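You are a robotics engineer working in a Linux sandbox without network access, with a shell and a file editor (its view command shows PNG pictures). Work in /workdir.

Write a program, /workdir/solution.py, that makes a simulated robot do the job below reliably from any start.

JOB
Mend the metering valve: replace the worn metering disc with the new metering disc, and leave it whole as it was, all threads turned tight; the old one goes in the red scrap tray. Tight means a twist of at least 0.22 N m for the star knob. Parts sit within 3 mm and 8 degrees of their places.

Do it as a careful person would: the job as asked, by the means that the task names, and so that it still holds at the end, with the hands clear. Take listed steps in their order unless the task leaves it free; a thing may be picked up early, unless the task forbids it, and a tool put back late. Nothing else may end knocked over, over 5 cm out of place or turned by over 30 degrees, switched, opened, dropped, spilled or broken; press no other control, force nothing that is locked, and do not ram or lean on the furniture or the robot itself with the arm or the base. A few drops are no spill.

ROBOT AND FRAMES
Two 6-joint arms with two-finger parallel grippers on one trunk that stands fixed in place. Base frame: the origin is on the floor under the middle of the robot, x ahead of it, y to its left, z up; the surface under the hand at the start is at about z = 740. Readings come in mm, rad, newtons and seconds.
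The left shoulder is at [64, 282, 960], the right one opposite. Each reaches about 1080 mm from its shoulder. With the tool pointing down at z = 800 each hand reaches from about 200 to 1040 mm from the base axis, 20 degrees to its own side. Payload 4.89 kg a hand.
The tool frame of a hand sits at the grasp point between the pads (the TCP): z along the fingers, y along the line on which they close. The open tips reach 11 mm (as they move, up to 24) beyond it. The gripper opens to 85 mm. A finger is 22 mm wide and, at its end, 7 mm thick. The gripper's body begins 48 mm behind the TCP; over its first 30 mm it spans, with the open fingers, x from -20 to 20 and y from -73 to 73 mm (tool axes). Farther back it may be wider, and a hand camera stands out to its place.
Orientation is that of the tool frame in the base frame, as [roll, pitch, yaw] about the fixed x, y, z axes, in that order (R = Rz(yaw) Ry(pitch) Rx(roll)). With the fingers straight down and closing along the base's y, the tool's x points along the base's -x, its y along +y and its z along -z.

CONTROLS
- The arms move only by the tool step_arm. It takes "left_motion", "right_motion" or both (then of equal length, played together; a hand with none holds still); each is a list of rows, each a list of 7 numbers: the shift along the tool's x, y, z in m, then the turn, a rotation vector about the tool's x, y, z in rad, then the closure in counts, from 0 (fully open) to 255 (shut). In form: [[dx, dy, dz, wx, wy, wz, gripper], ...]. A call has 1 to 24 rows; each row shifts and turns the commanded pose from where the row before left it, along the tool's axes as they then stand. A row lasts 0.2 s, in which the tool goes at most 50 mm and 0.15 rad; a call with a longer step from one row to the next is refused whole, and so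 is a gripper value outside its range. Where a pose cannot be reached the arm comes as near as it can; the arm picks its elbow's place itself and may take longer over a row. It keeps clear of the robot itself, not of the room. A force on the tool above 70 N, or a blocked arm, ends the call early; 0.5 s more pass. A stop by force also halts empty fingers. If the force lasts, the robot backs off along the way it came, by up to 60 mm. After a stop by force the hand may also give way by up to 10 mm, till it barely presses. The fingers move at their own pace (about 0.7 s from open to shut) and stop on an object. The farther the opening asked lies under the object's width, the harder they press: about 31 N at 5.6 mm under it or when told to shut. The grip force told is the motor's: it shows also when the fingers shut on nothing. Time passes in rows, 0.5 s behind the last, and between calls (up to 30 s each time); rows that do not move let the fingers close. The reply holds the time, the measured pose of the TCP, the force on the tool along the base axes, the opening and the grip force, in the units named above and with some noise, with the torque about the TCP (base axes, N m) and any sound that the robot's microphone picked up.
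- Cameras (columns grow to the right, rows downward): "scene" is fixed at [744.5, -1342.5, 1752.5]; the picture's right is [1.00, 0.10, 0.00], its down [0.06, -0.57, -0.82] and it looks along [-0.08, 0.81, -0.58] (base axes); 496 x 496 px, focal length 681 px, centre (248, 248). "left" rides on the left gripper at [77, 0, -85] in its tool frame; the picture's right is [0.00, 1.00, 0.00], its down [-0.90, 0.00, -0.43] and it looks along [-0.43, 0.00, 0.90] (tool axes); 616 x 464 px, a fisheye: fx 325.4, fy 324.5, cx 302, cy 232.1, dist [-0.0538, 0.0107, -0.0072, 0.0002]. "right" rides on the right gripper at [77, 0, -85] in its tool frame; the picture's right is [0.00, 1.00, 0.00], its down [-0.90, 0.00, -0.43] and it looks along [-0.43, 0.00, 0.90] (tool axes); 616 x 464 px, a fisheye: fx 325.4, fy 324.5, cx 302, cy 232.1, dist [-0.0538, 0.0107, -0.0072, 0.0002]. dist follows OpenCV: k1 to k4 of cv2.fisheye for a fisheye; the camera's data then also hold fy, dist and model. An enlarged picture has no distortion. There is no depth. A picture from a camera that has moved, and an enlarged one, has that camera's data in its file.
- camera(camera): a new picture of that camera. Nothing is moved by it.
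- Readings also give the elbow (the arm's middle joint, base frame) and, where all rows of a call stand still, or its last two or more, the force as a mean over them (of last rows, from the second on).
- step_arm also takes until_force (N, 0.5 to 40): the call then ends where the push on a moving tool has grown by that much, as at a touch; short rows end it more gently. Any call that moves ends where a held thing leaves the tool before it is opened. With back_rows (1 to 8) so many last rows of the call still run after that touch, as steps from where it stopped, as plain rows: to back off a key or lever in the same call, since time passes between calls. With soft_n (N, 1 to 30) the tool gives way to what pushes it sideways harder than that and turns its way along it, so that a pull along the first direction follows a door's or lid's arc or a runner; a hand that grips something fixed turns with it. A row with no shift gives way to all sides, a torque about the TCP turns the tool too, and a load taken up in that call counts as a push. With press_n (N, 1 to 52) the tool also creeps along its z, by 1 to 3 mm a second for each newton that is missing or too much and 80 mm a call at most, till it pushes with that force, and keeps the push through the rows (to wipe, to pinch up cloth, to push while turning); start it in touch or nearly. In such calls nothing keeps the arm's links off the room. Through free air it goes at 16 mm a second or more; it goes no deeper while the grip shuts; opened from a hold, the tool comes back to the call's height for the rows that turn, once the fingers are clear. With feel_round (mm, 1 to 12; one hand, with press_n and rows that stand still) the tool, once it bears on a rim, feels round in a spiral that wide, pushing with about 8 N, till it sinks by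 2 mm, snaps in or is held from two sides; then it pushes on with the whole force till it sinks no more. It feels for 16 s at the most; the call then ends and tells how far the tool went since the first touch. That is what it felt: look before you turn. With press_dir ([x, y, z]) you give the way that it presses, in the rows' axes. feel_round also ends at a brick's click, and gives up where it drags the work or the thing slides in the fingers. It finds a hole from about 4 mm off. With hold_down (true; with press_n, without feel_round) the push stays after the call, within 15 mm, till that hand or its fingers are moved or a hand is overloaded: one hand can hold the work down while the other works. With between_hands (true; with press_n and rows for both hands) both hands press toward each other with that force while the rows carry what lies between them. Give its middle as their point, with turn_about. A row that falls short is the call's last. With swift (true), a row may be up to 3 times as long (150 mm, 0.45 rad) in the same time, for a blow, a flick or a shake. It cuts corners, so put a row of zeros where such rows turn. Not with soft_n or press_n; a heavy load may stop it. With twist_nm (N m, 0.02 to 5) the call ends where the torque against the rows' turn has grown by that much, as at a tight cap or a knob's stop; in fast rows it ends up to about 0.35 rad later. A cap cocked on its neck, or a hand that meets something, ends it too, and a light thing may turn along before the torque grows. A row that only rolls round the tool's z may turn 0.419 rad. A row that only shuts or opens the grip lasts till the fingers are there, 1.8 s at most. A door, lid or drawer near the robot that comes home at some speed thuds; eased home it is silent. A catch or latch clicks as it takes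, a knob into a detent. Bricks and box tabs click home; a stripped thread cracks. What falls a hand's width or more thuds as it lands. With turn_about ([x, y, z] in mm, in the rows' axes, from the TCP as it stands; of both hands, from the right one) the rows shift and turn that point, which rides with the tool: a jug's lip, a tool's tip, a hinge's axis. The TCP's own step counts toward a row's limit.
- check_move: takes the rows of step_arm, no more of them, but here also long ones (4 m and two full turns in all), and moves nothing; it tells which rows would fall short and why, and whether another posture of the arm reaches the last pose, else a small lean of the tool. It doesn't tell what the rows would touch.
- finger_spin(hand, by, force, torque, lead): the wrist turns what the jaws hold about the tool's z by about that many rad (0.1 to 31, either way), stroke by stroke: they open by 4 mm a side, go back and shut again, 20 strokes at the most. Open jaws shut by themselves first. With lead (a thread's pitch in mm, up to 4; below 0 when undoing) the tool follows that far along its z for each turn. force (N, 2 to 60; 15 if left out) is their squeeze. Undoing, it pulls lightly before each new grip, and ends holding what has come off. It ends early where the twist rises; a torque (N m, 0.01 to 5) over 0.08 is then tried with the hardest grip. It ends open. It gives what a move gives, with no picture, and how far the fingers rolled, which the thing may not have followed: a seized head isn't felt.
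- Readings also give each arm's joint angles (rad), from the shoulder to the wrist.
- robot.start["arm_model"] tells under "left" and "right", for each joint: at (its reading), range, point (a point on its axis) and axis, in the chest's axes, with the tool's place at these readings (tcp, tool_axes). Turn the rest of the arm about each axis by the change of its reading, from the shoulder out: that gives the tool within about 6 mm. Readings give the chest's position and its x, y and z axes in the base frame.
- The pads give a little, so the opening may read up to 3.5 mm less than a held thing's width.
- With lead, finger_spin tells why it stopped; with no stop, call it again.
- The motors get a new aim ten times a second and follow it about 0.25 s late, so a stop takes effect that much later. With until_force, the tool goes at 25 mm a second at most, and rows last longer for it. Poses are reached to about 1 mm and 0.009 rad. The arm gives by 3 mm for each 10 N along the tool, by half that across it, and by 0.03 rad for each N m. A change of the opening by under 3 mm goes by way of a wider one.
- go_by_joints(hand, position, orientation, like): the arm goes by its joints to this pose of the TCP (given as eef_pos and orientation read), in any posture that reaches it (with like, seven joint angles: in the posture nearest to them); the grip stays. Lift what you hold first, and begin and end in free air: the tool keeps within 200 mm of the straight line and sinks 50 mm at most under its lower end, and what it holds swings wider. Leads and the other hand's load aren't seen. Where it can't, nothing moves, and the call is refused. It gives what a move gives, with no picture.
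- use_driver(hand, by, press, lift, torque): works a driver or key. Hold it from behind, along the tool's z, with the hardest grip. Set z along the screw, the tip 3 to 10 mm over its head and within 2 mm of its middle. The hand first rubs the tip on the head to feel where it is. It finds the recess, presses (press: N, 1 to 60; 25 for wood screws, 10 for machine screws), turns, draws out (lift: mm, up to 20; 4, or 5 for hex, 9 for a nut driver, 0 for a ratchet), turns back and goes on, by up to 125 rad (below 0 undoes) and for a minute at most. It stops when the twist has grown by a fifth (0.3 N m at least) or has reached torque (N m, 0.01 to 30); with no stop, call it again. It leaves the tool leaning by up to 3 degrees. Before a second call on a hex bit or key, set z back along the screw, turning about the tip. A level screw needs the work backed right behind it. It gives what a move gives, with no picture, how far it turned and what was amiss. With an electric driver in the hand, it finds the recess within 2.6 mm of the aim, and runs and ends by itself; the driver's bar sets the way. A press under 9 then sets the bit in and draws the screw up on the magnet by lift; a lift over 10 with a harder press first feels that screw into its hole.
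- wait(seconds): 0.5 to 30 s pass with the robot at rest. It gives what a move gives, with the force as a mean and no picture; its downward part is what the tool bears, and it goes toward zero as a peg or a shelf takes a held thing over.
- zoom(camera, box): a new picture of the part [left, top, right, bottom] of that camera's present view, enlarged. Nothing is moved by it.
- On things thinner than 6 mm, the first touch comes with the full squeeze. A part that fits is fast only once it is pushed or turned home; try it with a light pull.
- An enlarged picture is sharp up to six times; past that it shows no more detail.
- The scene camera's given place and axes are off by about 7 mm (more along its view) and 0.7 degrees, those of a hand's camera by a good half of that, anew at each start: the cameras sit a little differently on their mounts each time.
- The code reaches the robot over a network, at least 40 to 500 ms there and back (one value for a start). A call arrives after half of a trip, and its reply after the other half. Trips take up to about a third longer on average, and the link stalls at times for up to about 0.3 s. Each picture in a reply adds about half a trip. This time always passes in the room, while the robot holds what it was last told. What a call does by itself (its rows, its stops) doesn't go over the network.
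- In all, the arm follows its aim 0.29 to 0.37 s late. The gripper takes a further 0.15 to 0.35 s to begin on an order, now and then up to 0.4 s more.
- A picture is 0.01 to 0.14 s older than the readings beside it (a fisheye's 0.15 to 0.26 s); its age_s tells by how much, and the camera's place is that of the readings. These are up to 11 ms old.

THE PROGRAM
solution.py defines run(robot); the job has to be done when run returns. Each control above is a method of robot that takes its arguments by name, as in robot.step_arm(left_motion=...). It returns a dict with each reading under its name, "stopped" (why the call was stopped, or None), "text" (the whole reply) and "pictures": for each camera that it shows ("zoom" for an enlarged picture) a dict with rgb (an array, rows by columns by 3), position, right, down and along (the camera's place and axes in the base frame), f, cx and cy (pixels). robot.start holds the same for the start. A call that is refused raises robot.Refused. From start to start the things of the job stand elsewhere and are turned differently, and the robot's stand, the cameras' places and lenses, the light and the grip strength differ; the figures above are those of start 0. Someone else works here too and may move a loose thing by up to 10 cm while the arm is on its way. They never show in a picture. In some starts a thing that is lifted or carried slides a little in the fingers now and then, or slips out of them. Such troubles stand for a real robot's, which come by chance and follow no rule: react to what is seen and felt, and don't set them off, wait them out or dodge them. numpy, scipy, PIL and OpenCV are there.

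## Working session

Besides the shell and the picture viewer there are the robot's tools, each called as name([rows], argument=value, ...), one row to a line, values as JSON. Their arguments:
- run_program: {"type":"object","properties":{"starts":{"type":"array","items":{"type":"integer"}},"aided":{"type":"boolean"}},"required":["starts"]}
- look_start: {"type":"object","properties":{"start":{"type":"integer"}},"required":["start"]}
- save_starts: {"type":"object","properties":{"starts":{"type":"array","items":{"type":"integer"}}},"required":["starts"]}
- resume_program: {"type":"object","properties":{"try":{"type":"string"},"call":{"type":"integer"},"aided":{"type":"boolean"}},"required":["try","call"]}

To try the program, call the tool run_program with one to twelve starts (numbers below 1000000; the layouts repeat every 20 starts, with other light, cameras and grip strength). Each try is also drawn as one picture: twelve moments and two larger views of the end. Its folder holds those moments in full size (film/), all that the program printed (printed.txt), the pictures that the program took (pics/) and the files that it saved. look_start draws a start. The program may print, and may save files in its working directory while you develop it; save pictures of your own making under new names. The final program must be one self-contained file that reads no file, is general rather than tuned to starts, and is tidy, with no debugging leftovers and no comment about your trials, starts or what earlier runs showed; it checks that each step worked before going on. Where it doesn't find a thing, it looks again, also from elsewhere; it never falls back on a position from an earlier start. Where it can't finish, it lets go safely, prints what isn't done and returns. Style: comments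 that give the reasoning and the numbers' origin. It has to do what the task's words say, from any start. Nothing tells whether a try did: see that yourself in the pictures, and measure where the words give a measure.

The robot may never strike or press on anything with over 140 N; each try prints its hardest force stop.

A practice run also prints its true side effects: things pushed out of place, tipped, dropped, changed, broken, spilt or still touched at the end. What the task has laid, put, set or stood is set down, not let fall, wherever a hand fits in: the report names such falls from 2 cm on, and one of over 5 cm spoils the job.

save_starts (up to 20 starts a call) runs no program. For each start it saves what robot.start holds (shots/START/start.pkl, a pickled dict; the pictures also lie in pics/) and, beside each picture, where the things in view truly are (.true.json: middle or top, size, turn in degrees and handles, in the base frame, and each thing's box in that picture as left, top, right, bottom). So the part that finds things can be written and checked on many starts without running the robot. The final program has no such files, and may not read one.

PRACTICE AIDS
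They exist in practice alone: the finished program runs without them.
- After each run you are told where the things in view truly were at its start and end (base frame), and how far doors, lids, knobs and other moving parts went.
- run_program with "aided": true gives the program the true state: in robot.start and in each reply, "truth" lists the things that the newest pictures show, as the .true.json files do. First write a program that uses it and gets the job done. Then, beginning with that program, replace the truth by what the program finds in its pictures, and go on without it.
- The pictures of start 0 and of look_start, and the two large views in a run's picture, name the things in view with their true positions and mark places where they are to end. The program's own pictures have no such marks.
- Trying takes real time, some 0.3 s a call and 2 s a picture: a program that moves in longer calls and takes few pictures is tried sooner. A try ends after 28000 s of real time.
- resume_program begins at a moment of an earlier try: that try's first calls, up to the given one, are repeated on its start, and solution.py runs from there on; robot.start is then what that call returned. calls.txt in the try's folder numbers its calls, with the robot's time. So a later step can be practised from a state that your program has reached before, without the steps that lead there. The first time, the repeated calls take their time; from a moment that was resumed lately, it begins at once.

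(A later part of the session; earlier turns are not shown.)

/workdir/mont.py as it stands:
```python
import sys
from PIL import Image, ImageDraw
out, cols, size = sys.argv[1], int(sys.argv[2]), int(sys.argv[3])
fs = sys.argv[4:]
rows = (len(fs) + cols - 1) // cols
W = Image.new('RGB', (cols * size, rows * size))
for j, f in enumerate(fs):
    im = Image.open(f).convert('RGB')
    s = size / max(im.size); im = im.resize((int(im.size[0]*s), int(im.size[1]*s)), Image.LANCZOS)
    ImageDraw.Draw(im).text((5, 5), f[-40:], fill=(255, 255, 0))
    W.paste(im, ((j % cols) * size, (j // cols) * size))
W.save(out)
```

run_program(starts=[17,51,53,50,54,55,56,57], aided=true)

```text
start 17: the program ran to its end; ended at 1308 s after 588 calls; force stops 0; side effects: none; picture: runs/025_start17/film.png
truly, at the start (base frame, mm): new metering disc middle [468.0, 162.0, 756.0], turned 13.0 degrees; valve cover middle [438.0, -20.0, 804.0], turned -90.0 degrees; star knob middle [430.0, -20.0, 827.0], turned -90.0 degrees; scrap top [461.0, -192.0, 744.0], turned -75.0 degrees; valve leaflet middle [669.0, -20.0, 873.0], turned -89.0 degrees; red scrap tray middle [461.0, -192.0, 751.0], turned -75.0 degrees; address label middle [481.0, -510.0, 815.0], turned -90.0 degrees; door lever middle [922.0, 511.0, 1021.0], turned to -0.0 degrees (shut 0.0, open 40.0)
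truly, at the end (base frame, mm): valve cover middle [438.0, -20.0, 804.0], turned -90.0 degrees; star knob middle [430.0, -20.0, 827.0], turned -86.0 degrees; worn metering disc middle [461.0, -205.0, 760.0], turned -95.0 degrees; scrap top [463.0, -204.0, 744.0], turned -71.0 degrees; address label middle [481.0, -510.0, 815.0], turned -90.0 degrees; label feeder middle [526.0, -510.0, 777.0], turned -90.0 degrees; brown mailer left inner wall middle [340.0, -611.0, 741.0], turned to 0.0 degrees (shut 90.0, open 0.0); brown mailer left wall top middle [340.0, -645.0, 741.0], turned to 0.0 degrees (shut 90.0, open 0.0); brown mailer left outer wall middle [340.0, -680.0, 741.0], turned to -0.0 degrees (shut 90.0, open 0.0); brown mailer left back ear middle [427.0, -690.0, 741.0], turned to 0.0 degrees (shut 90.0, open 0.0); brown mailer left lid wing middle [515.0, -700.0, 741.0], turned to 0.0 degrees (shut 90.0, open 0.0); brown mailer left front ear middle [253.0, -690.0, 741.0], turned to -0.0 degrees (shut 90.0, open 0.0); brown mailer back wall middle [428.0, -800.0, 741.0], turned to -0.0 degrees (shut 90.0, open 0.0); brown mailer middle [340.0, -800.0, 741.0], turned -90.0 degrees; brown mailer lid middle [514.0, -800.0, 741.0], turned to -0.0 degrees (shut 90.0, open 0.0)
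truly, parts that move: door lever turns from 0 (shut) to 40 (open) degrees: -0 at the start, -0 to -0 on the way, -0 at the end; brown mailer left inner wall turns from 90 (shut) to 0 (open) degrees: 0 at the start, 0 to 0 on the way, 0 at the end; brown mailer left wall top turns from 90 (shut) to 0 (open) degrees: 0 at the start, 0 to 0 on the way, 0 at the end; brown mailer left outer wall turns from 90 (shut) to 0 (open) degrees: -0 at the start, -0 to -0 on the way, -0 at the end; brown mailer left back ear turns from 90 (shut) to 0 (open) degrees: 0 at the start, 0 to 0 on the way, 0 at the end; brown mailer left lid wing turns from 90 (shut) to 0 (open) degrees: 0 at the start, 0 to 0 on the way, 0 at the end; brown mailer back wall turns from 90 (shut) to 0 (open) degrees: -0 at the start, -0 to -0 on the way, -0 at the end; brown mailer lid turns from 90 (shut) to 0 (open) degrees: -0 at the start, -0 to -0 on the way, -0 at the end
[74] The star knob slipped out of the fingers; trying again.
[120] The valve cover slipped out of the fingers; trying again.
[139] The valve cover slipped out of the fingers; trying again.
[168] The worn metering disc slipped out of the fingers; trying again.
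[194] The worn metering disc slipped out of the fingers; trying again.
[249] The new metering disc slipped out of the fingers; trying again.
[314] The valve cover slipped out of the fingers; trying again.
[334] The arm fell short of the valve cover; trying again.
[437] The valve cover slipped out of the fingers; trying again.
[483] The star knob slipped out of the fingers; trying again.
[586] The new disc is in, the valve is closed and the worn disc is in the scrap tray.
calls 588 sim 1308s real 1326s

start 51: the program ran to its end; ended at 1029 s after 1497 calls; force stops 0; side effects: none; picture: runs/025_start51/film.png
truly, at the start (base frame, mm): new metering disc middle [585.0, 250.0, 756.0], turned 130.0 degrees; valve cover middle [606.0, 83.0, 804.0], turned -45.0 degrees; star knob middle [601.0, 78.0, 827.0], turned -45.0 degrees; scrap top [749.0, 1.0, 744.0], turned -16.0 degrees; valve leaflet middle [771.0, 299.0, 873.0], turned -51.0 degrees; red scrap tray middle [749.0, 1.0, 751.0], turned -16.0 degrees
truly, at the end (base frame, mm): new metering disc middle [585.0, 250.0, 756.0], turned 130.0 degrees; valve cover middle [606.0, 83.0, 804.0], turned -45.0 degrees; star knob middle [635.0, 253.0, 757.0], turned 138.0 degrees; scrap top [749.0, 1.0, 744.0], turned -16.0 degrees; door lever middle [573.0, 801.0, 1021.0], turned to -0.0 degrees (shut 0.0, open 40.0)
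truly, parts that move: door lever turns from 0 (shut) to 40 (open) degrees: -0 at the start, -0 to -0 on the way, -0 at the end
[80] The star knob slipped out of the fingers; trying again.
[205] The right arm has no clear way to look; trying again.
[334] The left arm has no clear way to look; trying again.
[463] The right arm has no clear way to look; trying again.
[589] The left arm has no clear way to look; trying again.
[718] The right arm has no clear way to look; trying again.
[846] The left arm has no clear way to look; trying again.
[982] The right arm has no clear way to look; trying again.
[1109] The left arm has no clear way to look; trying again.
[1238] The right arm has no clear way to look; trying again.
[1366] The left arm has no clear way to look; trying again.
[1495] The right arm has no clear way to look; trying again.
[1495] Giving up: 12 attempts did not bring the star knob to its place. Not done: take the star knob off; take the cover off; put the worn disc in the scrap tray; put the new disc in; put the cover on; turn the star knob tight; see that the worn disc is still in the tray
calls 1497 sim 1029s real 1217s

start 53: the program ran to its end; ended at 1240 s after 507 calls; force stops 0; side effects: none; picture: runs/025_start53/film.png
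truly, at the start (base frame, mm): new metering disc middle [450.0, 170.0, 756.0], turned -132.0 degrees; valve cover middle [606.0, 83.0, 804.0], turned -45.0 degrees; star knob middle [601.0, 78.0, 827.0], turned -45.0 degrees; scrap top [750.0, -58.0, 744.0], turned -73.0 degrees; valve leaflet middle [753.0, 260.0, 873.0], turned -52.0 degrees; red scrap tray middle [750.0, -58.0, 751.0], turned -73.0 degrees
truly, at the end (base frame, mm): new metering disc middle [601.0, 78.0, 792.0], turned -89.0 degrees; valve cover middle [606.0, 83.0, 804.0], turned -44.0 degrees; star knob middle [601.0, 78.0, 827.0], turned 19.0 degrees; worn metering disc middle [759.0, -74.0, 760.0], turned 57.0 degrees; scrap top [760.0, -74.0, 744.0], turned -71.0 degrees; door lever middle [573.0, 801.0, 1021.0], turned to -0.0 degrees (shut 0.0, open 40.0)
truly, parts that move: door lever turns from 0 (shut) to 40 (open) degrees: -0 at the start, -0 to -0 on the way, -0 at the end; brown mailer left inner wall turns from 90 (shut) to 0 (open) degrees: 0 at the start, 0 to 0 on the way, 0 at the end; brown mailer left wall top turns from 90 (shut) to 0 (open) degrees: 0 at the start, 0 to 0 on the way, 0 at the end
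[73] The star knob slipped out of the fingers; trying again.
[97] The star knob did not meet the ground where it should; trying again.
[144] The valve cover slipped out of the fingers; trying again.
[163] The valve cover slipped out of the fingers; trying again.
[195] The worn metering disc slipped out of the fingers; trying again.
[250] The new metering disc slipped out of the fingers; trying again.
[278] The new metering disc is no longer where it was; trying again.
[339] The valve cover slipped out of the fingers; trying again.
[384] The star knob slipped out of the fingers; trying again.
[505] The new disc is in, the valve is closed and the worn disc is in the scrap tray.
calls 507 sim 1240s real 1233s

start 50: the program ran to its end; ended at 1015 s after 420 calls; force stops 0; side effects: none; picture: runs/025_start50/film.png
truly, at the start (base frame, mm): new metering disc middle [613.0, 182.0, 756.0], turned 111.0 degrees; valve cover middle [488.0, 30.0, 804.0], turned -90.0 degrees; star knob middle [480.0, 30.0, 827.0], turned -90.0 degrees; scrap top [400.0, -172.0, 744.0], turned -94.0 degrees; valve leaflet middle [694.0, -100.0, 873.0], turned -93.0 degrees; address label middle [531.0, -460.0, 815.0], turned -90.0 degrees; red scrap tray middle [400.0, -172.0, 751.0], turned -94.0 degrees; label feeder middle [576.0, -460.0, 777.0], turned -90.0 degrees
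truly, at the end (base frame, mm): valve cover middle [488.0, 30.0, 804.0], turned -90.0 degrees; star knob middle [480.0, 30.0, 827.0], turned 152.0 degrees; worn metering disc middle [399.0, -180.0, 760.0], turned -19.0 degrees; scrap top [400.0, -179.0, 744.0], turned -96.0 degrees; address label middle [531.0, -460.0, 815.0], turned -90.0 degrees; brown mailer left inner wall middle [390.0, -561.0, 741.0], turned to 0.0 degrees (shut 90.0, open 0.0); brown mailer left wall top middle [390.0, -595.0, 741.0], turned to 0.0 degrees (shut 90.0, open 0.0); brown mailer left outer wall middle [390.0, -630.0, 741.0], turned to -0.0 degrees (shut 90.0, open 0.0); brown mailer left back ear middle [477.0, -640.0, 741.0], turned to 0.0 degrees (shut 90.0, open 0.0); label feeder middle [576.0, -460.0, 777.0], turned -90.0 degrees; brown mailer left front ear middle [303.0, -640.0, 741.0], turned to -0.0 degrees (shut 90.0, open 0.0); brown mailer left lid wing middle [565.0, -650.0, 741.0], turned to 0.0 degrees (shut 90.0, open 0.0); brown mailer middle [390.0, -750.0, 741.0], turned -90.0 degrees; brown mailer back wall middle [478.0, -750.0, 741.0], turned to -0.0 degrees (shut 90.0, open 0.0); brown mailer front wall middle [302.0, -750.0, 741.0], turned to 0.0 degrees (shut 90.0, open 0.0); brown mailer lid middle [564.0, -750.0, 741.0], turned to -0.0 degrees (shut 90.0, open 0.0)
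truly, parts that move: brown mailer left inner wall turns from 90 (shut) to 0 (open) degrees: 0 at the start, 0 to 0 on the way, 0 at the end; brown mailer left wall top turns from 90 (shut) to 0 (open) degrees: 0 at the start, 0 to 0 on the way, 0 at the end; brown mailer left outer wall turns from 90 (shut) to 0 (open) degrees: -0 at the start, -0 to -0 on the way, -0 at the end; brown mailer left back ear turns from 90 (shut) to 0 (open) degrees: 0 at the start, 0 to 0 on the way, 0 at the end; brown mailer left front ear turns from 90 (shut) to 0 (open) degrees: -0 at the start, -0 to -0 on the way, -0 at the end; brown mailer left lid wing turns from 90 (shut) to 0 (open) degrees: 0 at the start, 0 to 0 on the way, 0 at the end; brown mailer back wall turns from 90 (shut) to 0 (open) degrees: -0 at the start, -0 to -0 on the way, -0 at the end; brown mailer front wall turns from 90 (shut) to 0 (open) degrees: 0 at the start, 0 to 0 on the way, 0 at the end
[72] The star knob slipped out of the fingers; trying again.
[99] The valve cover slipped out of the fingers; trying again.
[131] The worn metering disc slipped out of the fingers; trying again.
[186] The new metering disc slipped out of the fingers; trying again.
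[232] The valve cover slipped out of the fingers; trying again.
[251] The valve cover slipped out of the fingers; trying again.
[296] The star knob slipped out of the fingers; trying again.
[418] The new disc is in, the valve is closed and the worn disc is in the scrap tray.
calls 420 sim 1015s real 964s

start 54: the program ran to its end; ended at 1027 s after 420 calls; force stops 0; side effects: mv knob on the floor; picture: runs/025_start54/film.png
truly, at the start (base frame, mm): new metering disc middle [395.0, 186.0, 756.0], turned -56.0 degrees; valve cover middle [438.0, -20.0, 804.0], turned -90.0 degrees; star knob middle [430.0, -20.0, 827.0], turned -90.0 degrees; scrap top [348.0, -210.0, 744.0], turned -123.0 degrees; valve leaflet middle [631.0, -60.0, 873.0], turned -92.0 degrees; red scrap tray middle [348.0, -210.0, 751.0], turned -123.0 degrees; address label middle [481.0, -510.0, 815.0], turned -90.0 degrees; door lever middle [922.0, 511.0, 1021.0], turned to -0.0 degrees (shut 0.0, open 40.0); label feeder middle [526.0, -510.0, 777.0], turned -90.0 degrees
truly, at the end (base frame, mm): new metering disc middle [395.0, 186.0, 756.0], turned -56.0 degrees; valve cover middle [438.0, -20.0, 804.0], turned -90.0 degrees; star knob middle [586.0, 1381.0, 18.0], turned 107.0 degrees; scrap top [348.0, -210.0, 744.0], turned -123.0 degrees; address label middle [481.0, -510.0, 815.0], turned -90.0 degrees; label feeder middle [526.0, -510.0, 777.0], turned -90.0 degrees; brown mailer left inner wall middle [340.0, -611.0, 741.0], turned to 0.0 degrees (shut 90.0, open 0.0); brown mailer left wall top middle [340.0, -645.0, 741.0], turned to 0.0 degrees (shut 90.0, open 0.0); brown mailer left back ear middle [427.0, -690.0, 741.0], turned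 to 0.0 degrees (shut 90.0, open 0.0); brown mailer left outer wall middle [340.0, -680.0, 741.0], turned to -0.0 degrees (shut 90.0, open 0.0); brown mailer left lid wing middle [515.0, -700.0, 741.0], turned to 0.0 degrees (shut 90.0, open 0.0); brown mailer left front ear middle [253.0, -690.0, 741.0], turned to -0.0 degrees (shut 90.0, open 0.0); brown mailer back wall middle [428.0, -800.0, 741.0], turned to -0.0 degrees (shut 90.0, open 0.0); brown mailer middle [340.0, -800.0, 741.0], turned -90.0 degrees; brown mailer lid middle [514.0, -800.0, 741.0], turned to -0.0 degrees (shut 90.0, open 0.0)
truly, parts that move: door lever turns from 0 (shut) to 40 (open) degrees: -0 at the start, -0 to -0 on the way, -0 at the end; brown mailer left inner wall turns from 90 (shut) to 0 (open) degrees: 0 at the start, 0 to 0 on the way, 0 at the end; brown mailer left wall top turns from 90 (shut) to 0 (open) degrees: 0 at the start, 0 to 0 on the way, 0 at the end; brown mailer left back ear turns from 90 (shut) to 0 (open) degrees: 0 at the start, 0 to 0 on the way, 0 at the end; brown mailer left outer wall turns from 90 (shut) to 0 (open) degrees: -0 at the start, -0 to -0 on the way, -0 at the end; brown mailer left lid wing turns from 90 (shut) to 0 (open) degrees: 0 at the start, 0 to 0 on the way, 0 at the end; brown mailer left front ear turns from 90 (shut) to 0 (open) degrees: -0 at the start, -0 to -0 on the way, -0 at the end; brown mailer back wall turns from 90 (shut) to 0 (open) degrees: -0 at the start, -0 to -0 on the way, -0 at the end
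[73] The star knob slipped out of the fingers; trying again.
[113] The star knob is no longer where it was; trying again.
[151] The star knob is no longer where it was; trying again.
[189] The star knob is no longer where it was; trying again.
[203] The star knob is no longer where it was; trying again.
[214] The star knob is no longer where it was; trying again.
[228] The star knob is no longer where it was; trying again.
[266] The star knob is no longer where it was; trying again.
[304] The star knob is no longer where it was; trying again.
[342] The star knob is no longer where it was; trying again.
[380] The star knob is no longer where it was; trying again.
[418] The star knob is no longer where it was; trying again.
[418] Giving up: 12 attempts did not bring the star knob to its place. Not done: take the star knob off; take the cover off; put the worn disc in the scrap tray; put the new disc in; put the cover on; turn the star knob tight; see that the worn disc is still in the tray
calls 420 sim 1027s real 1542s

start 55: the program ran to its end; ended at 920 s after 453 calls; force stops 0; side effects: none; picture: runs/025_start55/film.png
truly, at the start (base frame, mm): new metering disc middle [444.0, 210.0, 756.0], turned 41.0 degrees; valve cover middle [438.0, -20.0, 804.0], turned -90.0 degrees; star knob middle [430.0, -20.0, 827.0], turned -90.0 degrees; scrap top [394.0, -203.0, 744.0], turned -66.0 degrees; door lever middle [922.0, 512.0, 1021.0], turned to -0.0 degrees (shut 0.0, open 40.0); valve leaflet middle [624.0, -4.0, 873.0], turned -88.0 degrees; address label middle [481.0, -510.0, 815.0], turned -90.0 degrees; label feeder middle [526.0, -510.0, 777.0], turned -90.0 degrees; red scrap tray middle [394.0, -203.0, 751.0], turned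 -66.0 degrees
truly, at the end (base frame, mm): new metering disc middle [430.0, -20.0, 792.0], turned 47.0 degrees; valve cover middle [437.0, -20.0, 804.0], turned -90.0 degrees; star knob middle [430.0, -20.0, 827.0], turned -83.0 degrees; worn metering disc middle [403.0, -236.0, 760.0], turned -46.0 degrees; scrap top [404.0, -234.0, 744.0], turned -82.0 degrees; address label middle [481.0, -510.0, 815.0], turned -90.0 degrees; label feeder middle [526.0, -510.0, 777.0], turned -90.0 degrees; brown mailer left inner wall middle [340.0, -611.0, 741.0], turned to 0.0 degrees (shut 90.0, open 0.0); brown mailer left wall top middle [340.0, -645.0, 741.0], turned to 0.0 degrees (shut 90.0, open 0.0); brown mailer left back ear middle [427.0, -690.0, 741.0], turned to 0.0 degrees (shut 90.0, open 0.0); brown mailer left outer wall middle [340.0, -680.0, 741.0], turned to -0.0 degrees (shut 90.0, open 0.0); brown mailer left lid wing middle [515.0, -700.0, 741.0], turned to 0.0 degrees (shut 90.0, open 0.0); brown mailer left front ear middle [254.0, -690.0, 741.0], turned to -0.0 degrees (shut 90.0, open 0.0); brown mailer back wall middle [428.0, -800.0, 741.0], turned to -0.0 degrees (shut 90.0, open 0.0); brown mailer middle [340.0, -800.0, 741.0], turned -90.0 degrees; brown mailer lid middle [515.0, -800.0, 741.0], turned to -0.0 degrees (shut 90.0, open 0.0)
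truly, parts that move: door lever turns from 0 (shut) to 40 (open) degrees: -0 at the start, -0 to -0 on the way, -0 at the end; brown mailer left inner wall turns from 90 (shut) to 0 (open) degrees: 0 at the start, 0 to 0 on the way, 0 at the end; brown mailer left wall top turns from 90 (shut) to 0 (open) degrees: 0 at the start, 0 to 0 on the way, 0 at the end; brown mailer left outer wall turns from 90 (shut) to 0 (open) degrees: -0 at the start, -0 to -0 on the way, -0 at the end; brown mailer left back ear turns from 90 (shut) to 0 (open) degrees: 0 at the start, 0 to 0 on the way, 0 at the end; brown mailer left lid wing turns from 90 (shut) to 0 (open) degrees: 0 at the start, 0 to 0 on the way, 0 at the end; brown mailer left front ear turns from 90 (shut) to 0 (open) degrees: -0 at the start, -0 to -0 on the way, -0 at the end; brown mailer back wall turns from 90 (shut) to 0 (open) degrees: -0 at the start, -0 to -0 on the way, -0 at the end
[73] The star knob slipped out of the fingers; trying again.
[100] The valve cover slipped out of the fingers; trying again.
[148] The worn metering disc slipped out of the fingers; trying again.
[219] The new metering disc is no longer where it was; trying again.
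[239] The new metering disc slipped out of the fingers; trying again.
[285] The valve cover slipped out of the fingers; trying again.
[331] The star knob slipped out of the fingers; trying again.
[451] The new disc is in, the valve is closed and the worn disc is in the scrap tray.
calls 453 sim 920s real 951s

start 56: the program ran to its end; ended at 928 s after 464 calls; force stops 0; side effects: none; picture: runs/025_start56/film.png
truly, at the start (base frame, mm): new metering disc middle [309.0, 180.0, 756.0], turned -62.0 degrees; valve cover middle [438.0, -20.0, 804.0], turned -90.0 degrees; star knob middle [430.0, -20.0, 827.0], turned -90.0 degrees; scrap top [369.0, -221.0, 744.0], turned -92.0 degrees; address label middle [481.0, -510.0, 815.0], turned -90.0 degrees; label feeder middle [526.0, -510.0, 777.0], turned -90.0 degrees; red scrap tray middle [369.0, -221.0, 751.0], turned -92.0 degrees; valve leaflet middle [737.0, 30.0, 873.0], turned -85.0 degrees
truly, at the end (base frame, mm): new metering disc middle [430.0, -20.0, 792.0], turned 92.0 degrees; valve cover middle [438.0, -20.0, 804.0], turned -90.0 degrees; star knob middle [430.0, -20.0, 827.0], turned -86.0 degrees; worn metering disc middle [368.0, -220.0, 760.0], turned -98.0 degrees; scrap top [369.0, -221.0, 744.0], turned -92.0 degrees; address label middle [481.0, -510.0, 815.0], turned -90.0 degrees; label feeder middle [526.0, -510.0, 777.0], turned -90.0 degrees; brown mailer left inner wall middle [340.0, -611.0, 741.0], turned to 0.0 degrees (shut 90.0, open 0.0); brown mailer left wall top middle [340.0, -645.0, 741.0], turned to 0.0 degrees (shut 90.0, open 0.0); brown mailer left back ear middle [427.0, -690.0, 741.0], turned to 0.0 degrees (shut 90.0, open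 0.0); brown mailer left outer wall middle [340.0, -680.0, 741.0], turned to -0.0 degrees (shut 90.0, open 0.0); brown mailer left lid wing middle [515.0, -700.0, 741.0], turned to 0.0 degrees (shut 90.0, open 0.0); brown mailer left front ear middle [254.0, -690.0, 741.0], turned to -0.0 degrees (shut 90.0, open 0.0); brown mailer back wall middle [428.0, -800.0, 741.0], turned to -0.0 degrees (shut 90.0, open 0.0); brown mailer middle [340.0, -800.0, 741.0], turned -90.0 degrees; brown mailer lid middle [515.0, -800.0, 741.0], turned to -0.0 degrees (shut 90.0, open 0.0)
truly, parts that move: brown mailer left inner wall turns from 90 (shut) to 0 (open) degrees: 0 at the start, 0 to 0 on the way, 0 at the end; brown mailer left wall top turns from 90 (shut) to 0 (open) degrees: 0 at the start, 0 to 0 on the way, 0 at the end; brown mailer left back ear turns from 90 (shut) to 0 (open) degrees: 0 at the start, 0 to 0 on the way, 0 at the end; brown mailer left outer wall turns from 90 (shut) to 0 (open) degrees: -0 at the start, -0 to -0 on the way, -0 at the end; brown mailer left lid wing turns from 90 (shut) to 0 (open) degrees: 0 at the start, 0 to 0 on the way, 0 at the end; brown mailer back wall turns from 90 (shut) to 0 (open) degrees: -0 at the start, -0 to -0 on the way, -0 at the end; brown mailer lid turns from 90 (shut) to 0 (open) degrees: -0 at the start, -0 to -0 on the way, -0 at the end; brown mailer left front ear turns from 90 (shut) to 0 (open) degrees: -0 at the start, -0 to -0 on the way, -0 at the end
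[74] The star knob slipped out of the fingers; trying again.
[95] The star knob slipped out of the fingers; trying again.
[121] The valve cover slipped out of the fingers; trying again.
[153] The worn metering disc slipped out of the fingers; trying again.
[233] The new metering disc slipped out of the fingers; trying again.
[279] The valve cover slipped out of the fingers; trying again.
[325] The star knob slipped out of the fingers; trying again.
[376] The star knob slipped out of the fingers; trying again.
[462] The new disc is in, the valve is closed and the worn disc is in the scrap tray.
calls 464 sim 928s real 939s

start 57: the program ran to its end; ended at 879 s after 430 calls; force stops 0; side effects: none; picture: runs/025_start57/film.png
truly, at the start (base frame, mm): new metering disc middle [468.0, 162.0, 756.0], turned 13.0 degrees; valve cover middle [438.0, -20.0, 804.0], turned -90.0 degrees; star knob middle [430.0, -20.0, 827.0], turned -90.0 degrees; scrap top [462.0, -192.0, 744.0], turned -75.0 degrees; valve leaflet middle [669.0, -20.0, 873.0], turned -89.0 degrees; label feeder middle [526.0, -510.0, 777.0], turned -90.0 degrees; address label middle [481.0, -510.0, 815.0], turned -90.0 degrees; red scrap tray middle [462.0, -192.0, 751.0], turned -75.0 degrees; door lever middle [922.0, 512.0, 1021.0], turned to -0.0 degrees (shut 0.0, open 40.0)
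truly, at the end (base frame, mm): new metering disc middle [430.0, -20.0, 792.0], turned 1.0 degrees; valve cover middle [437.0, -20.0, 804.0], turned -90.0 degrees; star knob middle [430.0, -20.0, 827.0], turned -88.0 degrees; worn metering disc middle [462.0, -196.0, 760.0], turned -66.0 degrees; scrap top [463.0, -197.0, 744.0], turned -74.0 degrees; address label middle [481.0, -510.0, 815.0], turned -90.0 degrees; label feeder middle [526.0, -510.0, 777.0], turned -90.0 degrees; brown mailer left inner wall middle [340.0, -611.0, 741.0], turned to 0.0 degrees (shut 90.0, open 0.0); brown mailer left wall top middle [340.0, -645.0, 741.0], turned to 0.0 degrees (shut 90.0, open 0.0); brown mailer left back ear middle [427.0, -690.0, 741.0], turned to 0.0 degrees (shut 90.0, open 0.0); brown mailer left outer wall middle [340.0, -680.0, 741.0], turned to -0.0 degrees (shut 90.0, open 0.0); brown mailer left lid wing middle [515.0, -700.0, 741.0], turned to 0.0 degrees (shut 90.0, open 0.0); brown mailer left front ear middle [254.0, -690.0, 741.0], turned to -0.0 degrees (shut 90.0, open 0.0); brown mailer back wall middle [428.0, -800.0, 741.0], turned to -0.0 degrees (shut 90.0, open 0.0); brown mailer middle [340.0, -800.0, 741.0], turned -90.0 degrees; brown mailer lid middle [515.0, -800.0, 741.0], turned to -0.0 degrees (shut 90.0, open 0.0)
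truly, parts that move: door lever turns from 0 (shut) to 40 (open) degrees: -0 at the start, -0 to -0 on the way, -0 at the end; brown mailer left inner wall turns from 90 (shut) to 0 (open) degrees: 0 at the start, 0 to 0 on the way, 0 at the end; brown mailer left wall top turns from 90 (shut) to 0 (open) degrees: 0 at the start, 0 to 0 on the way, 0 at the end; brown mailer left back ear turns from 90 (shut) to 0 (open) degrees: 0 at the start, 0 to 0 on the way, 0 at the end; brown mailer left outer wall turns from 90 (shut) to 0 (open) degrees: -0 at the start, -0 to -0 on the way, -0 at the end; brown mailer left lid wing turns from 90 (shut) to 0 (open) degrees: 0 at the start, 0 to 0 on the way, 0 at the end; brown mailer back wall turns from 90 (shut) to 0 (open) degrees: -0 at the start, -0 to -0 on the way, -0 at the end; brown mailer lid turns from 90 (shut) to 0 (open) degrees: -0 at the start, -0 to -0 on the way, -0 at the end
[73] The star knob slipped out of the fingers; trying again.
[100] The valve cover slipped out of the fingers; trying again.
[132] The worn metering disc slipped out of the fingers; trying again.
[210] The new metering disc slipped out of the fingers; trying again.
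[256] The valve cover slipped out of the fingers; trying again.
[302] The star knob slipped out of the fingers; trying again.
[428] The new disc is in, the valve is closed and the worn disc is in the scrap tray.
calls 430 sim 879s real 919s
```

```bash
cd /workdir; awk -F'[][ ]+' '$2>=78 && $2<=112' runs/025_start51/log.txt | grep -v "fit_standing\|fit_lying\|fit_on_stud" | cut -c1-250 | head -50; awk -F'[][ ]+' '$2>=112 && $2<=205' runs/025_start51/log.txt | cut -c15-120 | sed 's/[0-9]\+/N/g' | sort | uniq -c | sort -rn | head
```

```text
[ 78  173.9] FORCED DROP star knob row 0 of 11
[ 79  177.3]     r 11r c102  p[661.8,180.3,805.6] q6 -2.55 w51.2 f[0.1,0.2,-0.3] tq[0.0,-0.03,0.0]  heard: thud
[ 80  179.5]     r  4r c255  p[661.8,180.2,805.7] q6 -2.55 w0.0 f[-0.1,0.0,-0.0] tq[0.01,-0.01,-0.02] 
[ 80  179.5] PRINT The star knob slipped out of the fingers; trying again.
[ 80  179.5] > get_clear
[ 80  179.5] > let_go
[ 81  181.7]     r  7r c255  p[661.7,181.0,865.6] q6 -2.55 w0.0 f[-0.1,-0.2,0.1] tq[-0.02,0.01,0.0] 
[ 81  181.7] > find star knob
[ 81  181.7] > search star knob
[ 83  188.6]     r 24r c0  p[576.1,54.8,1026.3] q6 -0.45 w84.9 f[-0.3,-0.3,0.9] tq[-0.02,0.0,-0.02] 
[ 84  190.4]     r  5r c0  p[568.0,43.1,1040.8] q6 -0.26 w84.9 f[0.0,0.0,0.1] tq[0.02,0.0,-0.01] 
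[ 85  190.4]  fit_leaflet fit037 leaflet 0.75 [697.2,238.1,739.9] tilt 0.5 yaw 39.1 mid [697.9,237.0,871.8] 2.1s  | true c [771.0, 299.0, 873.0] z [740.0, 1005.0] tilt 0 yaw -51.0
[ 86  190.4]  fit_loose fit046 star knob 0.39 [1013.8,-248.2,766.1] tilt 90.0 yaw -26.0 mid [1009.2,-257.6,766.1] 1.5s  | true c [635.0, 253.0, 757.0] z [737.0, 777.0] tilt 156 yaw 138.0
[ 87  190.4]  fit_loose fit047 star knob 0.32 [615.8,246.0,760.9] tilt 106.6 yaw 152.9 mid [623.2,239.3,757.9] 3.0s  | true c [635.0, 253.0, 757.0] z [737.0, 777.0] tilt 156 yaw 138.0
[ 88  190.4]  fit_loose fit048 star knob 0.33 [1040.6,-255.7,758.1] tilt 56.3 yaw 114.9 mid [1046.9,-249.6,764.0] 2.0s  | true c [635.0, 253.0, 757.0] z [737.0, 777.0] tilt 156 yaw 138.0
[ 89  190.4]  fit_loose fit049 star knob 0.36 [932.6,-209.4,756.0] tilt 67.3 yaw 121.5 mid [939.3,-202.3,760.1] 1.6s  | true c [635.0, 253.0, 757.0] z [737.0, 777.0] tilt 156 yaw 138.0
[ 90  190.4]  fit_loose fit050 star knob 0.70 [569.9,48.0,768.6] tilt 103.1 yaw -27.8 mid [562.8,40.6,766.2] 6.9s  | true c [635.0, 253.0, 757.0] z [737.0, 777.0] tilt 156 yaw 138.0
[ 92  211.5]     r 14r c0  p[504.6,108.7,1074.6] q6 -0.89 w84.9 f[-0.4,-0.0,-0.1] tq[0.01,0.01,0.02] 
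[ 93  211.5]  fit_leaflet fit051 leaflet 0.74 [697.7,240.1,740.2] tilt 0.5 yaw 39.3 mid [697.3,241.2,872.1] 1.0s  | true c [771.0, 299.0, 873.0] z [740.0, 1005.0] tilt 0 yaw -51.0
[ 94  211.5]  fit_loose fit060 star knob 0.94 [1016.8,172.2,753.7] tilt 79.4 yaw 13.2 mid [1020.4,162.5,755.6] 1.7s  | true c [635.0, 253.0, 757.0] z [737.0, 777.0] tilt 156 yaw 138.0
[ 95  211.5]     check: right hand would fall short: row 9, 10, 11, 12, 13, 14, 15, 16, 17, 18, 19, 20, 21 (row 9: joint 3 at its end (1 is at the shoulder); short by 29.0 mm and 0.035 rad; no c
[ 96  211.5]     check: right hand would fall short: row 8, 9, 10, 11, 12, 13, 14, 15, 16, 17, 18, 19, 20 (row 8: joint 3 at its end (1 is at the shoulder); short by 10.0 mm and 0.017 rad; no cl
[ 97  211.5]     check: right hand would fall short: row 16, 17, 18, 19, 20, 21 (row 16: joint 3 at its end (1 is at the shoulder); short by 18.0 mm and 0.017 rad; no clear posture reaches the l
[ 98  211.5]     check: right hand would fall short: row 12, 13, 14, 15, 16, 17, 18, 19, 20, 21 (row 12: joint 3 at its end (1 is at the shoulder); short by 19.0 mm and 0.017 rad; no clear postu
[ 99  211.5]     check: right hand would fall short: row 14, 15, 16, 17, 18, 19, 20 (row 14: joint 3 at its end (1 is at the shoulder); short by 13.0 mm and 0.017 rad; no clear posture reaches t
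[100  211.5]     check: right hand would fall short: row 17, 18, 19, 20 (row 17: joint 3 at its end (1 is at the shoulder); short by 7.0 mm and 0.017 rad; no clear posture reaches the last pose 
[101  211.5]     check: right hand would fall short: row 10, 11, 12, 13, 14, 15, 16, 17, 18, 19, 20 (row 10: joint 3 at its end (1 is at the shoulder); short by 7.0 mm and 0.0 rad; no clear post
[102  211.5]     check: right hand would fall short: row 11, 12, 13, 14, 15, 16, 17, 18, 19, 20 (row 11: joint 3 at its end (1 is at the shoulder); short by 19.0 mm and 0.017 rad; no clear postu
[104  224.4]     r 22r c0  p[853.4,102.0,923.8] q6 0.10 w84.9 f[0.6,0.2,-0.1] tq[0.0,0.02,-0.01] 
[106  224.4]     check: right hand would fall short: row 5, 6, 7, 8, 9, 10 (row 5: joint 3 at its end (1 is at the shoulder); short by 20.0 mm and 0.07 rad; no clear posture reaches the last pos
[107  224.4]     check: right hand would fall short: row 4, 5, 6, 7, 8, 9, 10, 11 (row 4: joint 3 at its end (1 is at the shoulder); short by 18.0 mm and 0.087 rad; no clear posture reaches the 
[108  224.4]     check: right hand would fall short: row 4, 5, 6, 7, 8 (row 4: joint 3 at its end (1 is at the shoulder); short by 10.0 mm and 0.052 rad; no clear posture reaches the last pose f
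[109  224.4]     check: right hand would fall short: row 4, 5, 6, 7, 8, 9, 10 (row 4: joint 3 at its end (1 is at the shoulder); short by 29.0 mm and 0.175 rad; no clear posture reaches the last
[110  224.4]     check: right hand would fall short: row 4, 5, 6, 7, 8, 9 (row 4: joint 3 at its end (1 is at the shoulder); short by 13.0 mm and 0.087 rad; no clear posture reaches the last pos
[111  224.4]     check: right hand would fall short: row 4, 5, 6, 7, 8, 9, 10, 11 (row 4: joint 3 at its end (1 is at the shoulder); short by 6.0 mm and 0.035 rad; no clear posture reaches the l
[112  224.4]     check: right hand would fall short: row 6, 7, 8 (row 6: joint 3 at its end (1 is at the shoulder); short by 5.0 mm and 0.017 rad; no clear posture reaches the last pose from her
     10    check: right hand would fall short: row N, N, N, N, N, N, N, N, N, N, N, N (row N: joint N at its 
     10    check: right hand would fall short: row N, N, N, N, N, N, N, N, N, N, N (row N: joint N at its end
     10    check: right hand would fall short: row N, N, N, N, N, N, N, N (row N: joint N at its end (N is at th
      8    check: right hand would fall short: row N, N, N, N, N, N, N, N, N, N (row N: joint N at its end (N 
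      6    check: right hand would fall short: row N, N, N, N, N, N, N, N, N, N, N (row N: joint N at its end 
      6    check: right hand would fall short: row N, N, N, N, N, N, N, N, N (row N: joint N at its end (N is at
      6    check: right hand would fall short: row N, N, N, N, N, N, N, N, N (row N: joint N at its end (N is a
      4    check: right hand would fall short: row N, N, N, N, N, N, N, N, N, N, N, N, N, N (row N: joint N
      4    check: right hand would fall short: row N, N, N, N, N, N, N (row N: joint N at its end (N is at the s
      2    check: right hand would fall short: row N, N, N, N, N, N, N, N, N, N, N, N, N, N, N, N (row N:
```

View /workdir/runs/025_start51/film.png

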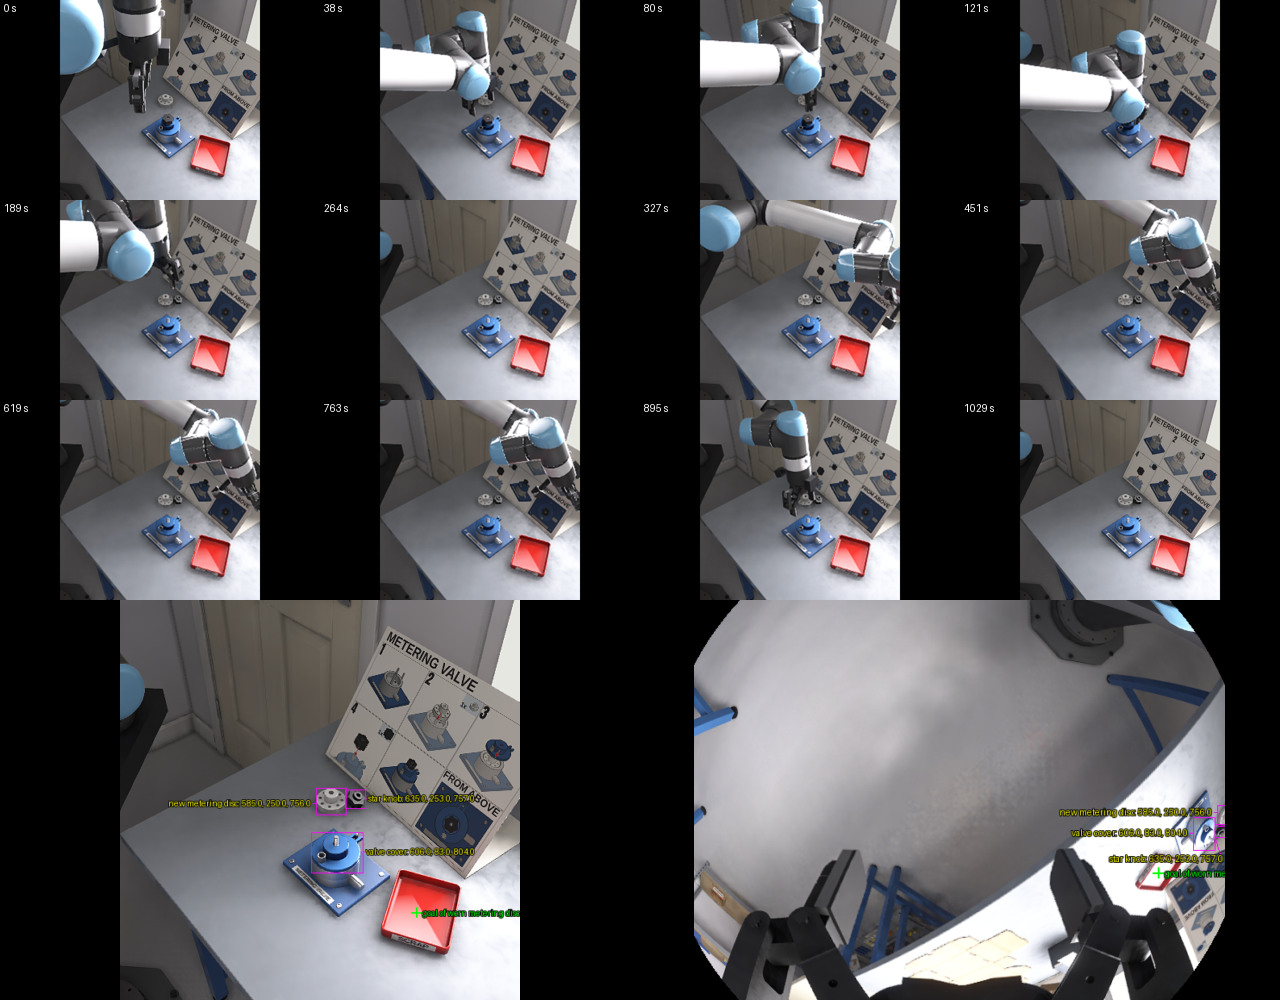

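```bash
cd /workdir; python mont.py tmp/m1.png 3 460 runs/025_start51/fits/fit037.jpg runs/025_start51/fits/fit047.jpg runs/025_start51/fits/fit050.jpg runs/025_start51/fits/fit051.jpg runs/025_start51/fits/fit060.jpg runs/025_start51/fits/fit046.jpg; awk -F'[][ ]+' '$2>=84 && $2<=94' runs/025_start51/log.txt | grep "fit_standing\|fit_lying" | cut -c1-140
```

```text
[ 85  190.4]  fit_standing fit038 star knob 0.26 [1014.2,-135.0,740.0] tilt 0.0 yaw -15.9 mid [1014.2,-135.0,750.5] 0.4s  | true c [635.0, 2
[ 85  190.4]  fit_standing fit039 star knob 0.09 [722.1,-369.9,740.0] tilt 0.0 yaw 32.7 mid [722.1,-369.9,750.5] 0.3s  | true c [635.0, 253.
[ 85  190.4]  fit_standing fit040 star knob 0.14 [173.1,254.0,740.0] tilt 0.0 yaw 47.3 mid [173.1,254.0,750.5] 0.2s  | true c [635.0, 253.0,
[ 85  190.4]  fit_standing fit041 star knob 0.14 [202.0,162.3,740.0] tilt 0.0 yaw 9.8 mid [202.0,162.3,750.5] 0.3s  | true c [635.0, 253.0, 
[ 85  190.4]  fit_standing fit042 star knob 0.17 [666.4,-349.2,740.0] tilt 0.0 yaw 36.9 mid [666.4,-349.2,750.5] 0.3s  | true c [635.0, 253.
[ 85  190.4]  fit_standing fit043 star knob 0.30 [948.1,-212.9,740.0] tilt 0.0 yaw 39.9 mid [948.1,-212.9,750.5] 0.4s  | true c [635.0, 253.
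[ 85  190.4]  fit_standing fit044 star knob 0.37 [1008.3,-287.8,740.0] tilt 0.0 yaw 38.3 mid [1008.3,-287.8,750.5] 0.4s  | true c [635.0, 25
[ 85  190.4]  fit_standing fit045 star knob 0.38 [1008.3,-287.8,740.0] tilt 0.0 yaw 38.6 mid [1008.3,-287.8,750.5] 0.3s  | true c [635.0, 25
[ 86  190.4]   fit_lying  star knob 0.39 [1013.8,-248.2,766.1] tilt 90.0 yaw -26.0 mid [1009.2,-257.6,766.1] 1.3s  | true c [635.0, 253.0, 7
[ 87  190.4]   fit_lying  star knob 0.32 [615.8,246.0,760.9] tilt 106.6 yaw 152.9 mid [623.2,239.3,757.9] 2.8s  | true c [635.0, 253.0, 757.
[ 88  190.4]   fit_lying  star knob 0.33 [1040.6,-255.7,758.1] tilt 56.3 yaw 114.9 mid [1046.9,-249.6,764.0] 1.8s  | true c [635.0, 253.0, 7
[ 89  190.4]   fit_lying  star knob 0.36 [932.6,-209.4,756.0] tilt 67.3 yaw 121.5 mid [939.3,-202.3,760.1] 1.4s  | true c [635.0, 253.0, 757
[ 90  190.4]   fit_lying  star knob 0.70 [569.9,48.0,768.6] tilt 103.1 yaw -27.8 mid [562.8,40.6,766.2] 6.3s  | true c [635.0, 253.0, 757.0]
[ 93  211.5]  fit_standing fit052 star knob 0.89 [1013.5,166.0,740.0] tilt 0.0 yaw 20.5 mid [1013.5,166.0,750.5] 0.1s  | true c [635.0, 253.
[ 93  211.5]  fit_standing fit053 star knob 0.44 [941.2,-209.4,740.0] tilt 0.0 yaw 36.6 mid [941.2,-209.4,750.5] 0.1s  | true c [635.0, 253.
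[ 93  211.5]  fit_standing fit054 star knob 0.11 [995.5,-128.4,740.0] tilt 0.0 yaw 38.7 mid [995.5,-128.4,750.5] 0.2s  | true c [635.0, 253.
[ 93  211.5]  fit_standing fit055 star knob 0.26 [355.9,-39.1,740.0] tilt 0.0 yaw 28.0 mid [355.9,-39.1,750.5] 0.1s  | true c [635.0, 253.0,
[ 93  211.5]  fit_standing fit056 star knob 0.25 [235.7,79.3,740.0] tilt 0.0 yaw -5.2 mid [235.7,79.3,750.5] 0.1s  | true c [635.0, 253.0, 7
[ 93  211.5]  fit_standing fit057 star knob 0.25 [235.7,79.3,740.0] tilt 0.0 yaw -5.2 mid [235.7,79.3,750.5] 0.1s  | true c [635.0, 253.0, 7
[ 93  211.5]  fit_standing fit058 star knob 0.17 [952.8,-201.6,740.0] tilt 0.0 yaw -4.4 mid [952.8,-201.6,750.5] 0.2s  | true c [635.0, 253.
[ 93  211.5]  fit_standing fit059 star knob 0.57 [584.6,259.4,740.0] tilt 0.0 yaw 26.4 mid [584.6,259.4,750.5] 0.2s  | true c [635.0, 253.0,
[ 94  211.5]   fit_lying  star knob 0.94 [1016.8,172.2,753.7] tilt 79.4 yaw 13.2 mid [1020.4,162.5,755.6] 1.4s  | true c [635.0, 253.0, 757.
```

View /workdir/tmp/m1.png

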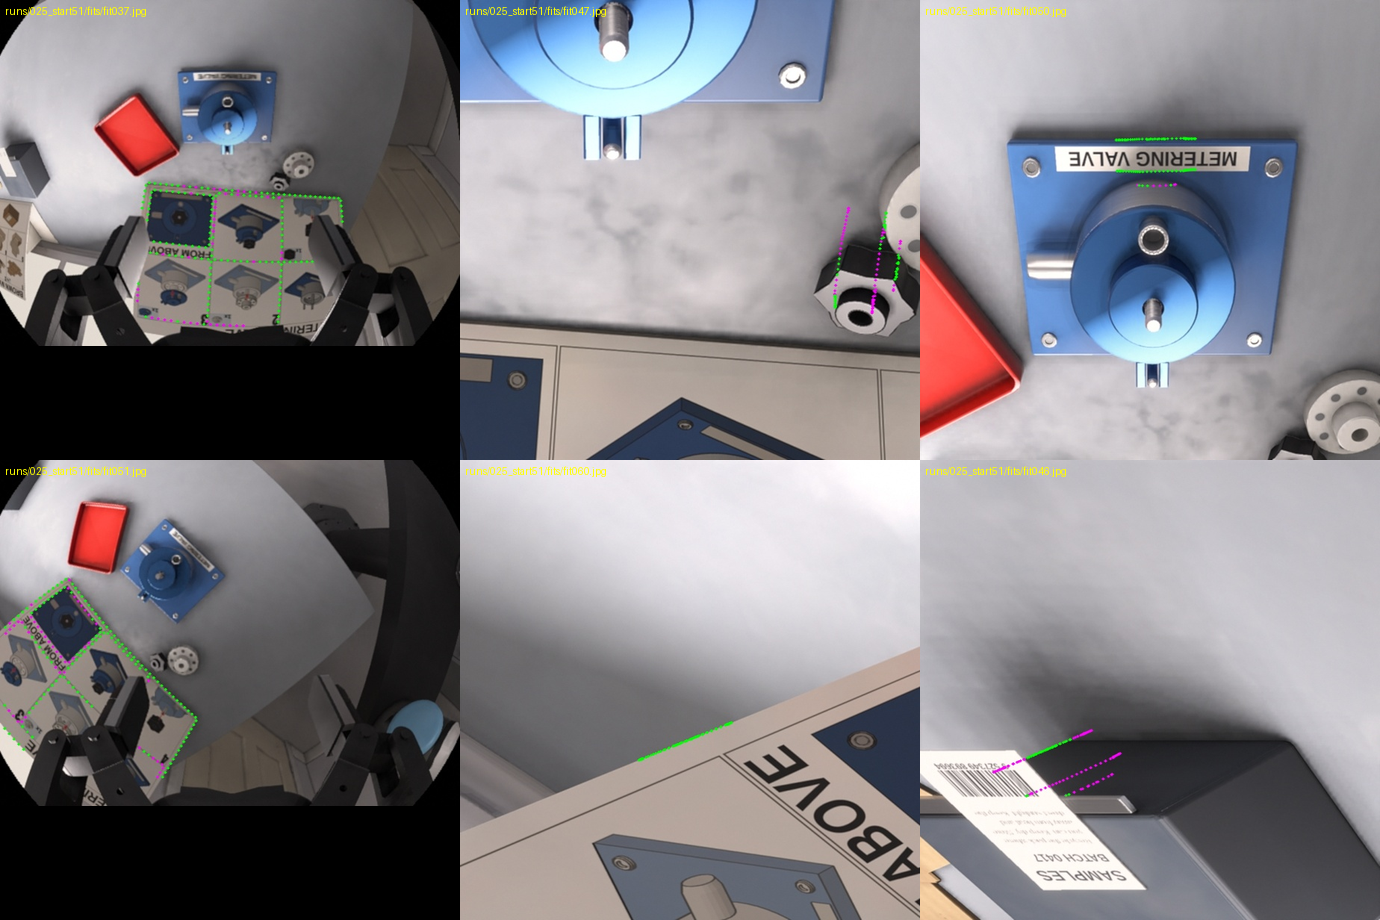

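```bash
cd /workdir; cat dev/cases.py; cat dev/replay.py; ls -la tmp/cases
```

```text
exec(open('/workdir/dev/harness.py').read())
import glob
TH={t.name:t for t in (VALVE,COVER,KNOB,NEW,WORN,TRAY,LEAFLET)}
def load(pat='*'):
    return [c for f in sorted(glob.glob(f'/workdir/tmp/cases/{pat}.pkl')) for c in pickle.load(open(f,'rb'))]
def views_of(c):
    out=[]
    for v in c['views']:
        h=FH(); h.mount=v['mount']; h.pose=v['tool']; h.opening=v['opening']
        out.append(View({**v['pic'],'rgb':cv2.imdecode(v['pic']['png'],1)},h))
    return out
def others_of(c): return {TH[n]:f for n,f in c['others'].items()}
def verdict(c,fit):
    t=c['truth']; th=TH[c['thing']]
    e=norm(placed(fit.pose,th.middle)[:2]-t['centre'][:2]); ok=e<(16 if th is COVER else 8)
    return 'right' if ok and abs(tilt_of(fit.pose)/DEG-t['tilt'])<12 else 'misori' if ok else 'wrong'
# replay a recorded run through the program that made it and collect the inputs of its fits
import sys,os,pickle,cv2,numpy as np
sol,run_=sys.argv[1:3]; rec=pickle.load(open(f'/workdir/runs/{run_}/rec.pkl','rb'))
os.makedirs(f'/workdir/tmp/rp/{run_}',exist_ok=True); os.chdir(f'/workdir/tmp/rp/{run_}')
def un(r):
    r=dict(r)
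    if r.get('pictures'): r['pictures']={k:{**p,'png':p['rgb'],'rgb':cv2.imdecode(p['rgb'],1)} for k,p in r['pictures'].items()}
    return r
class R:
    Refused=type('Refused',(Exception,),{}); start=un(rec[0][2]); i=0
    def __getattr__(s,name):
        def call(**k):
            R.i+=1; assert rec[R.i][0]==name,(R.i,name,rec[R.i][0]); return un(rec[R.i][2])
        return call
G={'__name__':'s'}; exec(open(sol).read(),G); G['_CAP']=1e9; cases=[]
fl=G['fit_loose']
def w(th,foot,views,others,reach=32):
    fit=fl(th,foot,views,others,reach)
    cases.append(dict(run=run_,n=G['_T']['v'],thing=th.name,foot=foot,reach=reach,others={t.name:f for t,f in others.items()},score=fit.score,pose=fit.pose,truth=G['_T']['truth'].get(G['_NAMES'].get(th.name,th.name)),
      views=[dict(pic={k:v for k,v in x.picture.items() if k!='rgb'},tool=list(x.fingers.values())[0],opening=x.hand.opening,mount=x.hand.mount) for x in views]))
    return fit
G['fit_loose']=w
try: G['_run'](G['_Spy'](R()))
except BaseException as e: print(run_,repr(e))
os.makedirs('/workdir/tmp/cases',exist_ok=True); pickle.dump(cases,open(f'/workdir/tmp/cases/{run_}.pkl','wb')); print(run_,len(cases),R.i,len(rec))
total 288156
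drwxr-xr-x 2 agent agent     4096 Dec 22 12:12 .
drwxr-xr-x 4 agent agent     4096 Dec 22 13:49 ..
-rw-r--r-- 1 agent agent 12364887 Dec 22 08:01 016_start10.pkl
-rw-r--r-- 1 agent agent  7689388 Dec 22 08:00 016_start11.pkl
-rw-r--r-- 1 agent agent 21488608 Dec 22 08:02 016_start12.pkl
-rw-r--r-- 1 agent agent 14370377 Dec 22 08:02 016_start13.pkl
-rw-r--r-- 1 agent agent 23385765 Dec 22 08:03 016_start14.pkl
-rw-r--r-- 1 agent agent 22171304 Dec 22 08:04 016_start15.pkl
-rw-r--r-- 1 agent agent 26763415 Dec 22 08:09 016_start16.pkl
-rw-r--r-- 1 agent agent 13175295 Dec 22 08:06 016_start17.pkl
-rw-r--r-- 1 agent agent 21811647 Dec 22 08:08 016_start18.pkl
-rw-r--r-- 1 agent agent 24929265 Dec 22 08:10 016_start6.pkl
-rw-r--r-- 1 agent agent 26369617 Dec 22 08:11 016_start7.pkl
-rw-r--r-- 1 agent agent 23957353 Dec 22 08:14 016_start9.pkl
-rw-r--r-- 1 agent agent 20445080 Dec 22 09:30 017_start16.pkl
-rw-r--r-- 1 agent agent 36112361 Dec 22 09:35 017_start17.pkl
```

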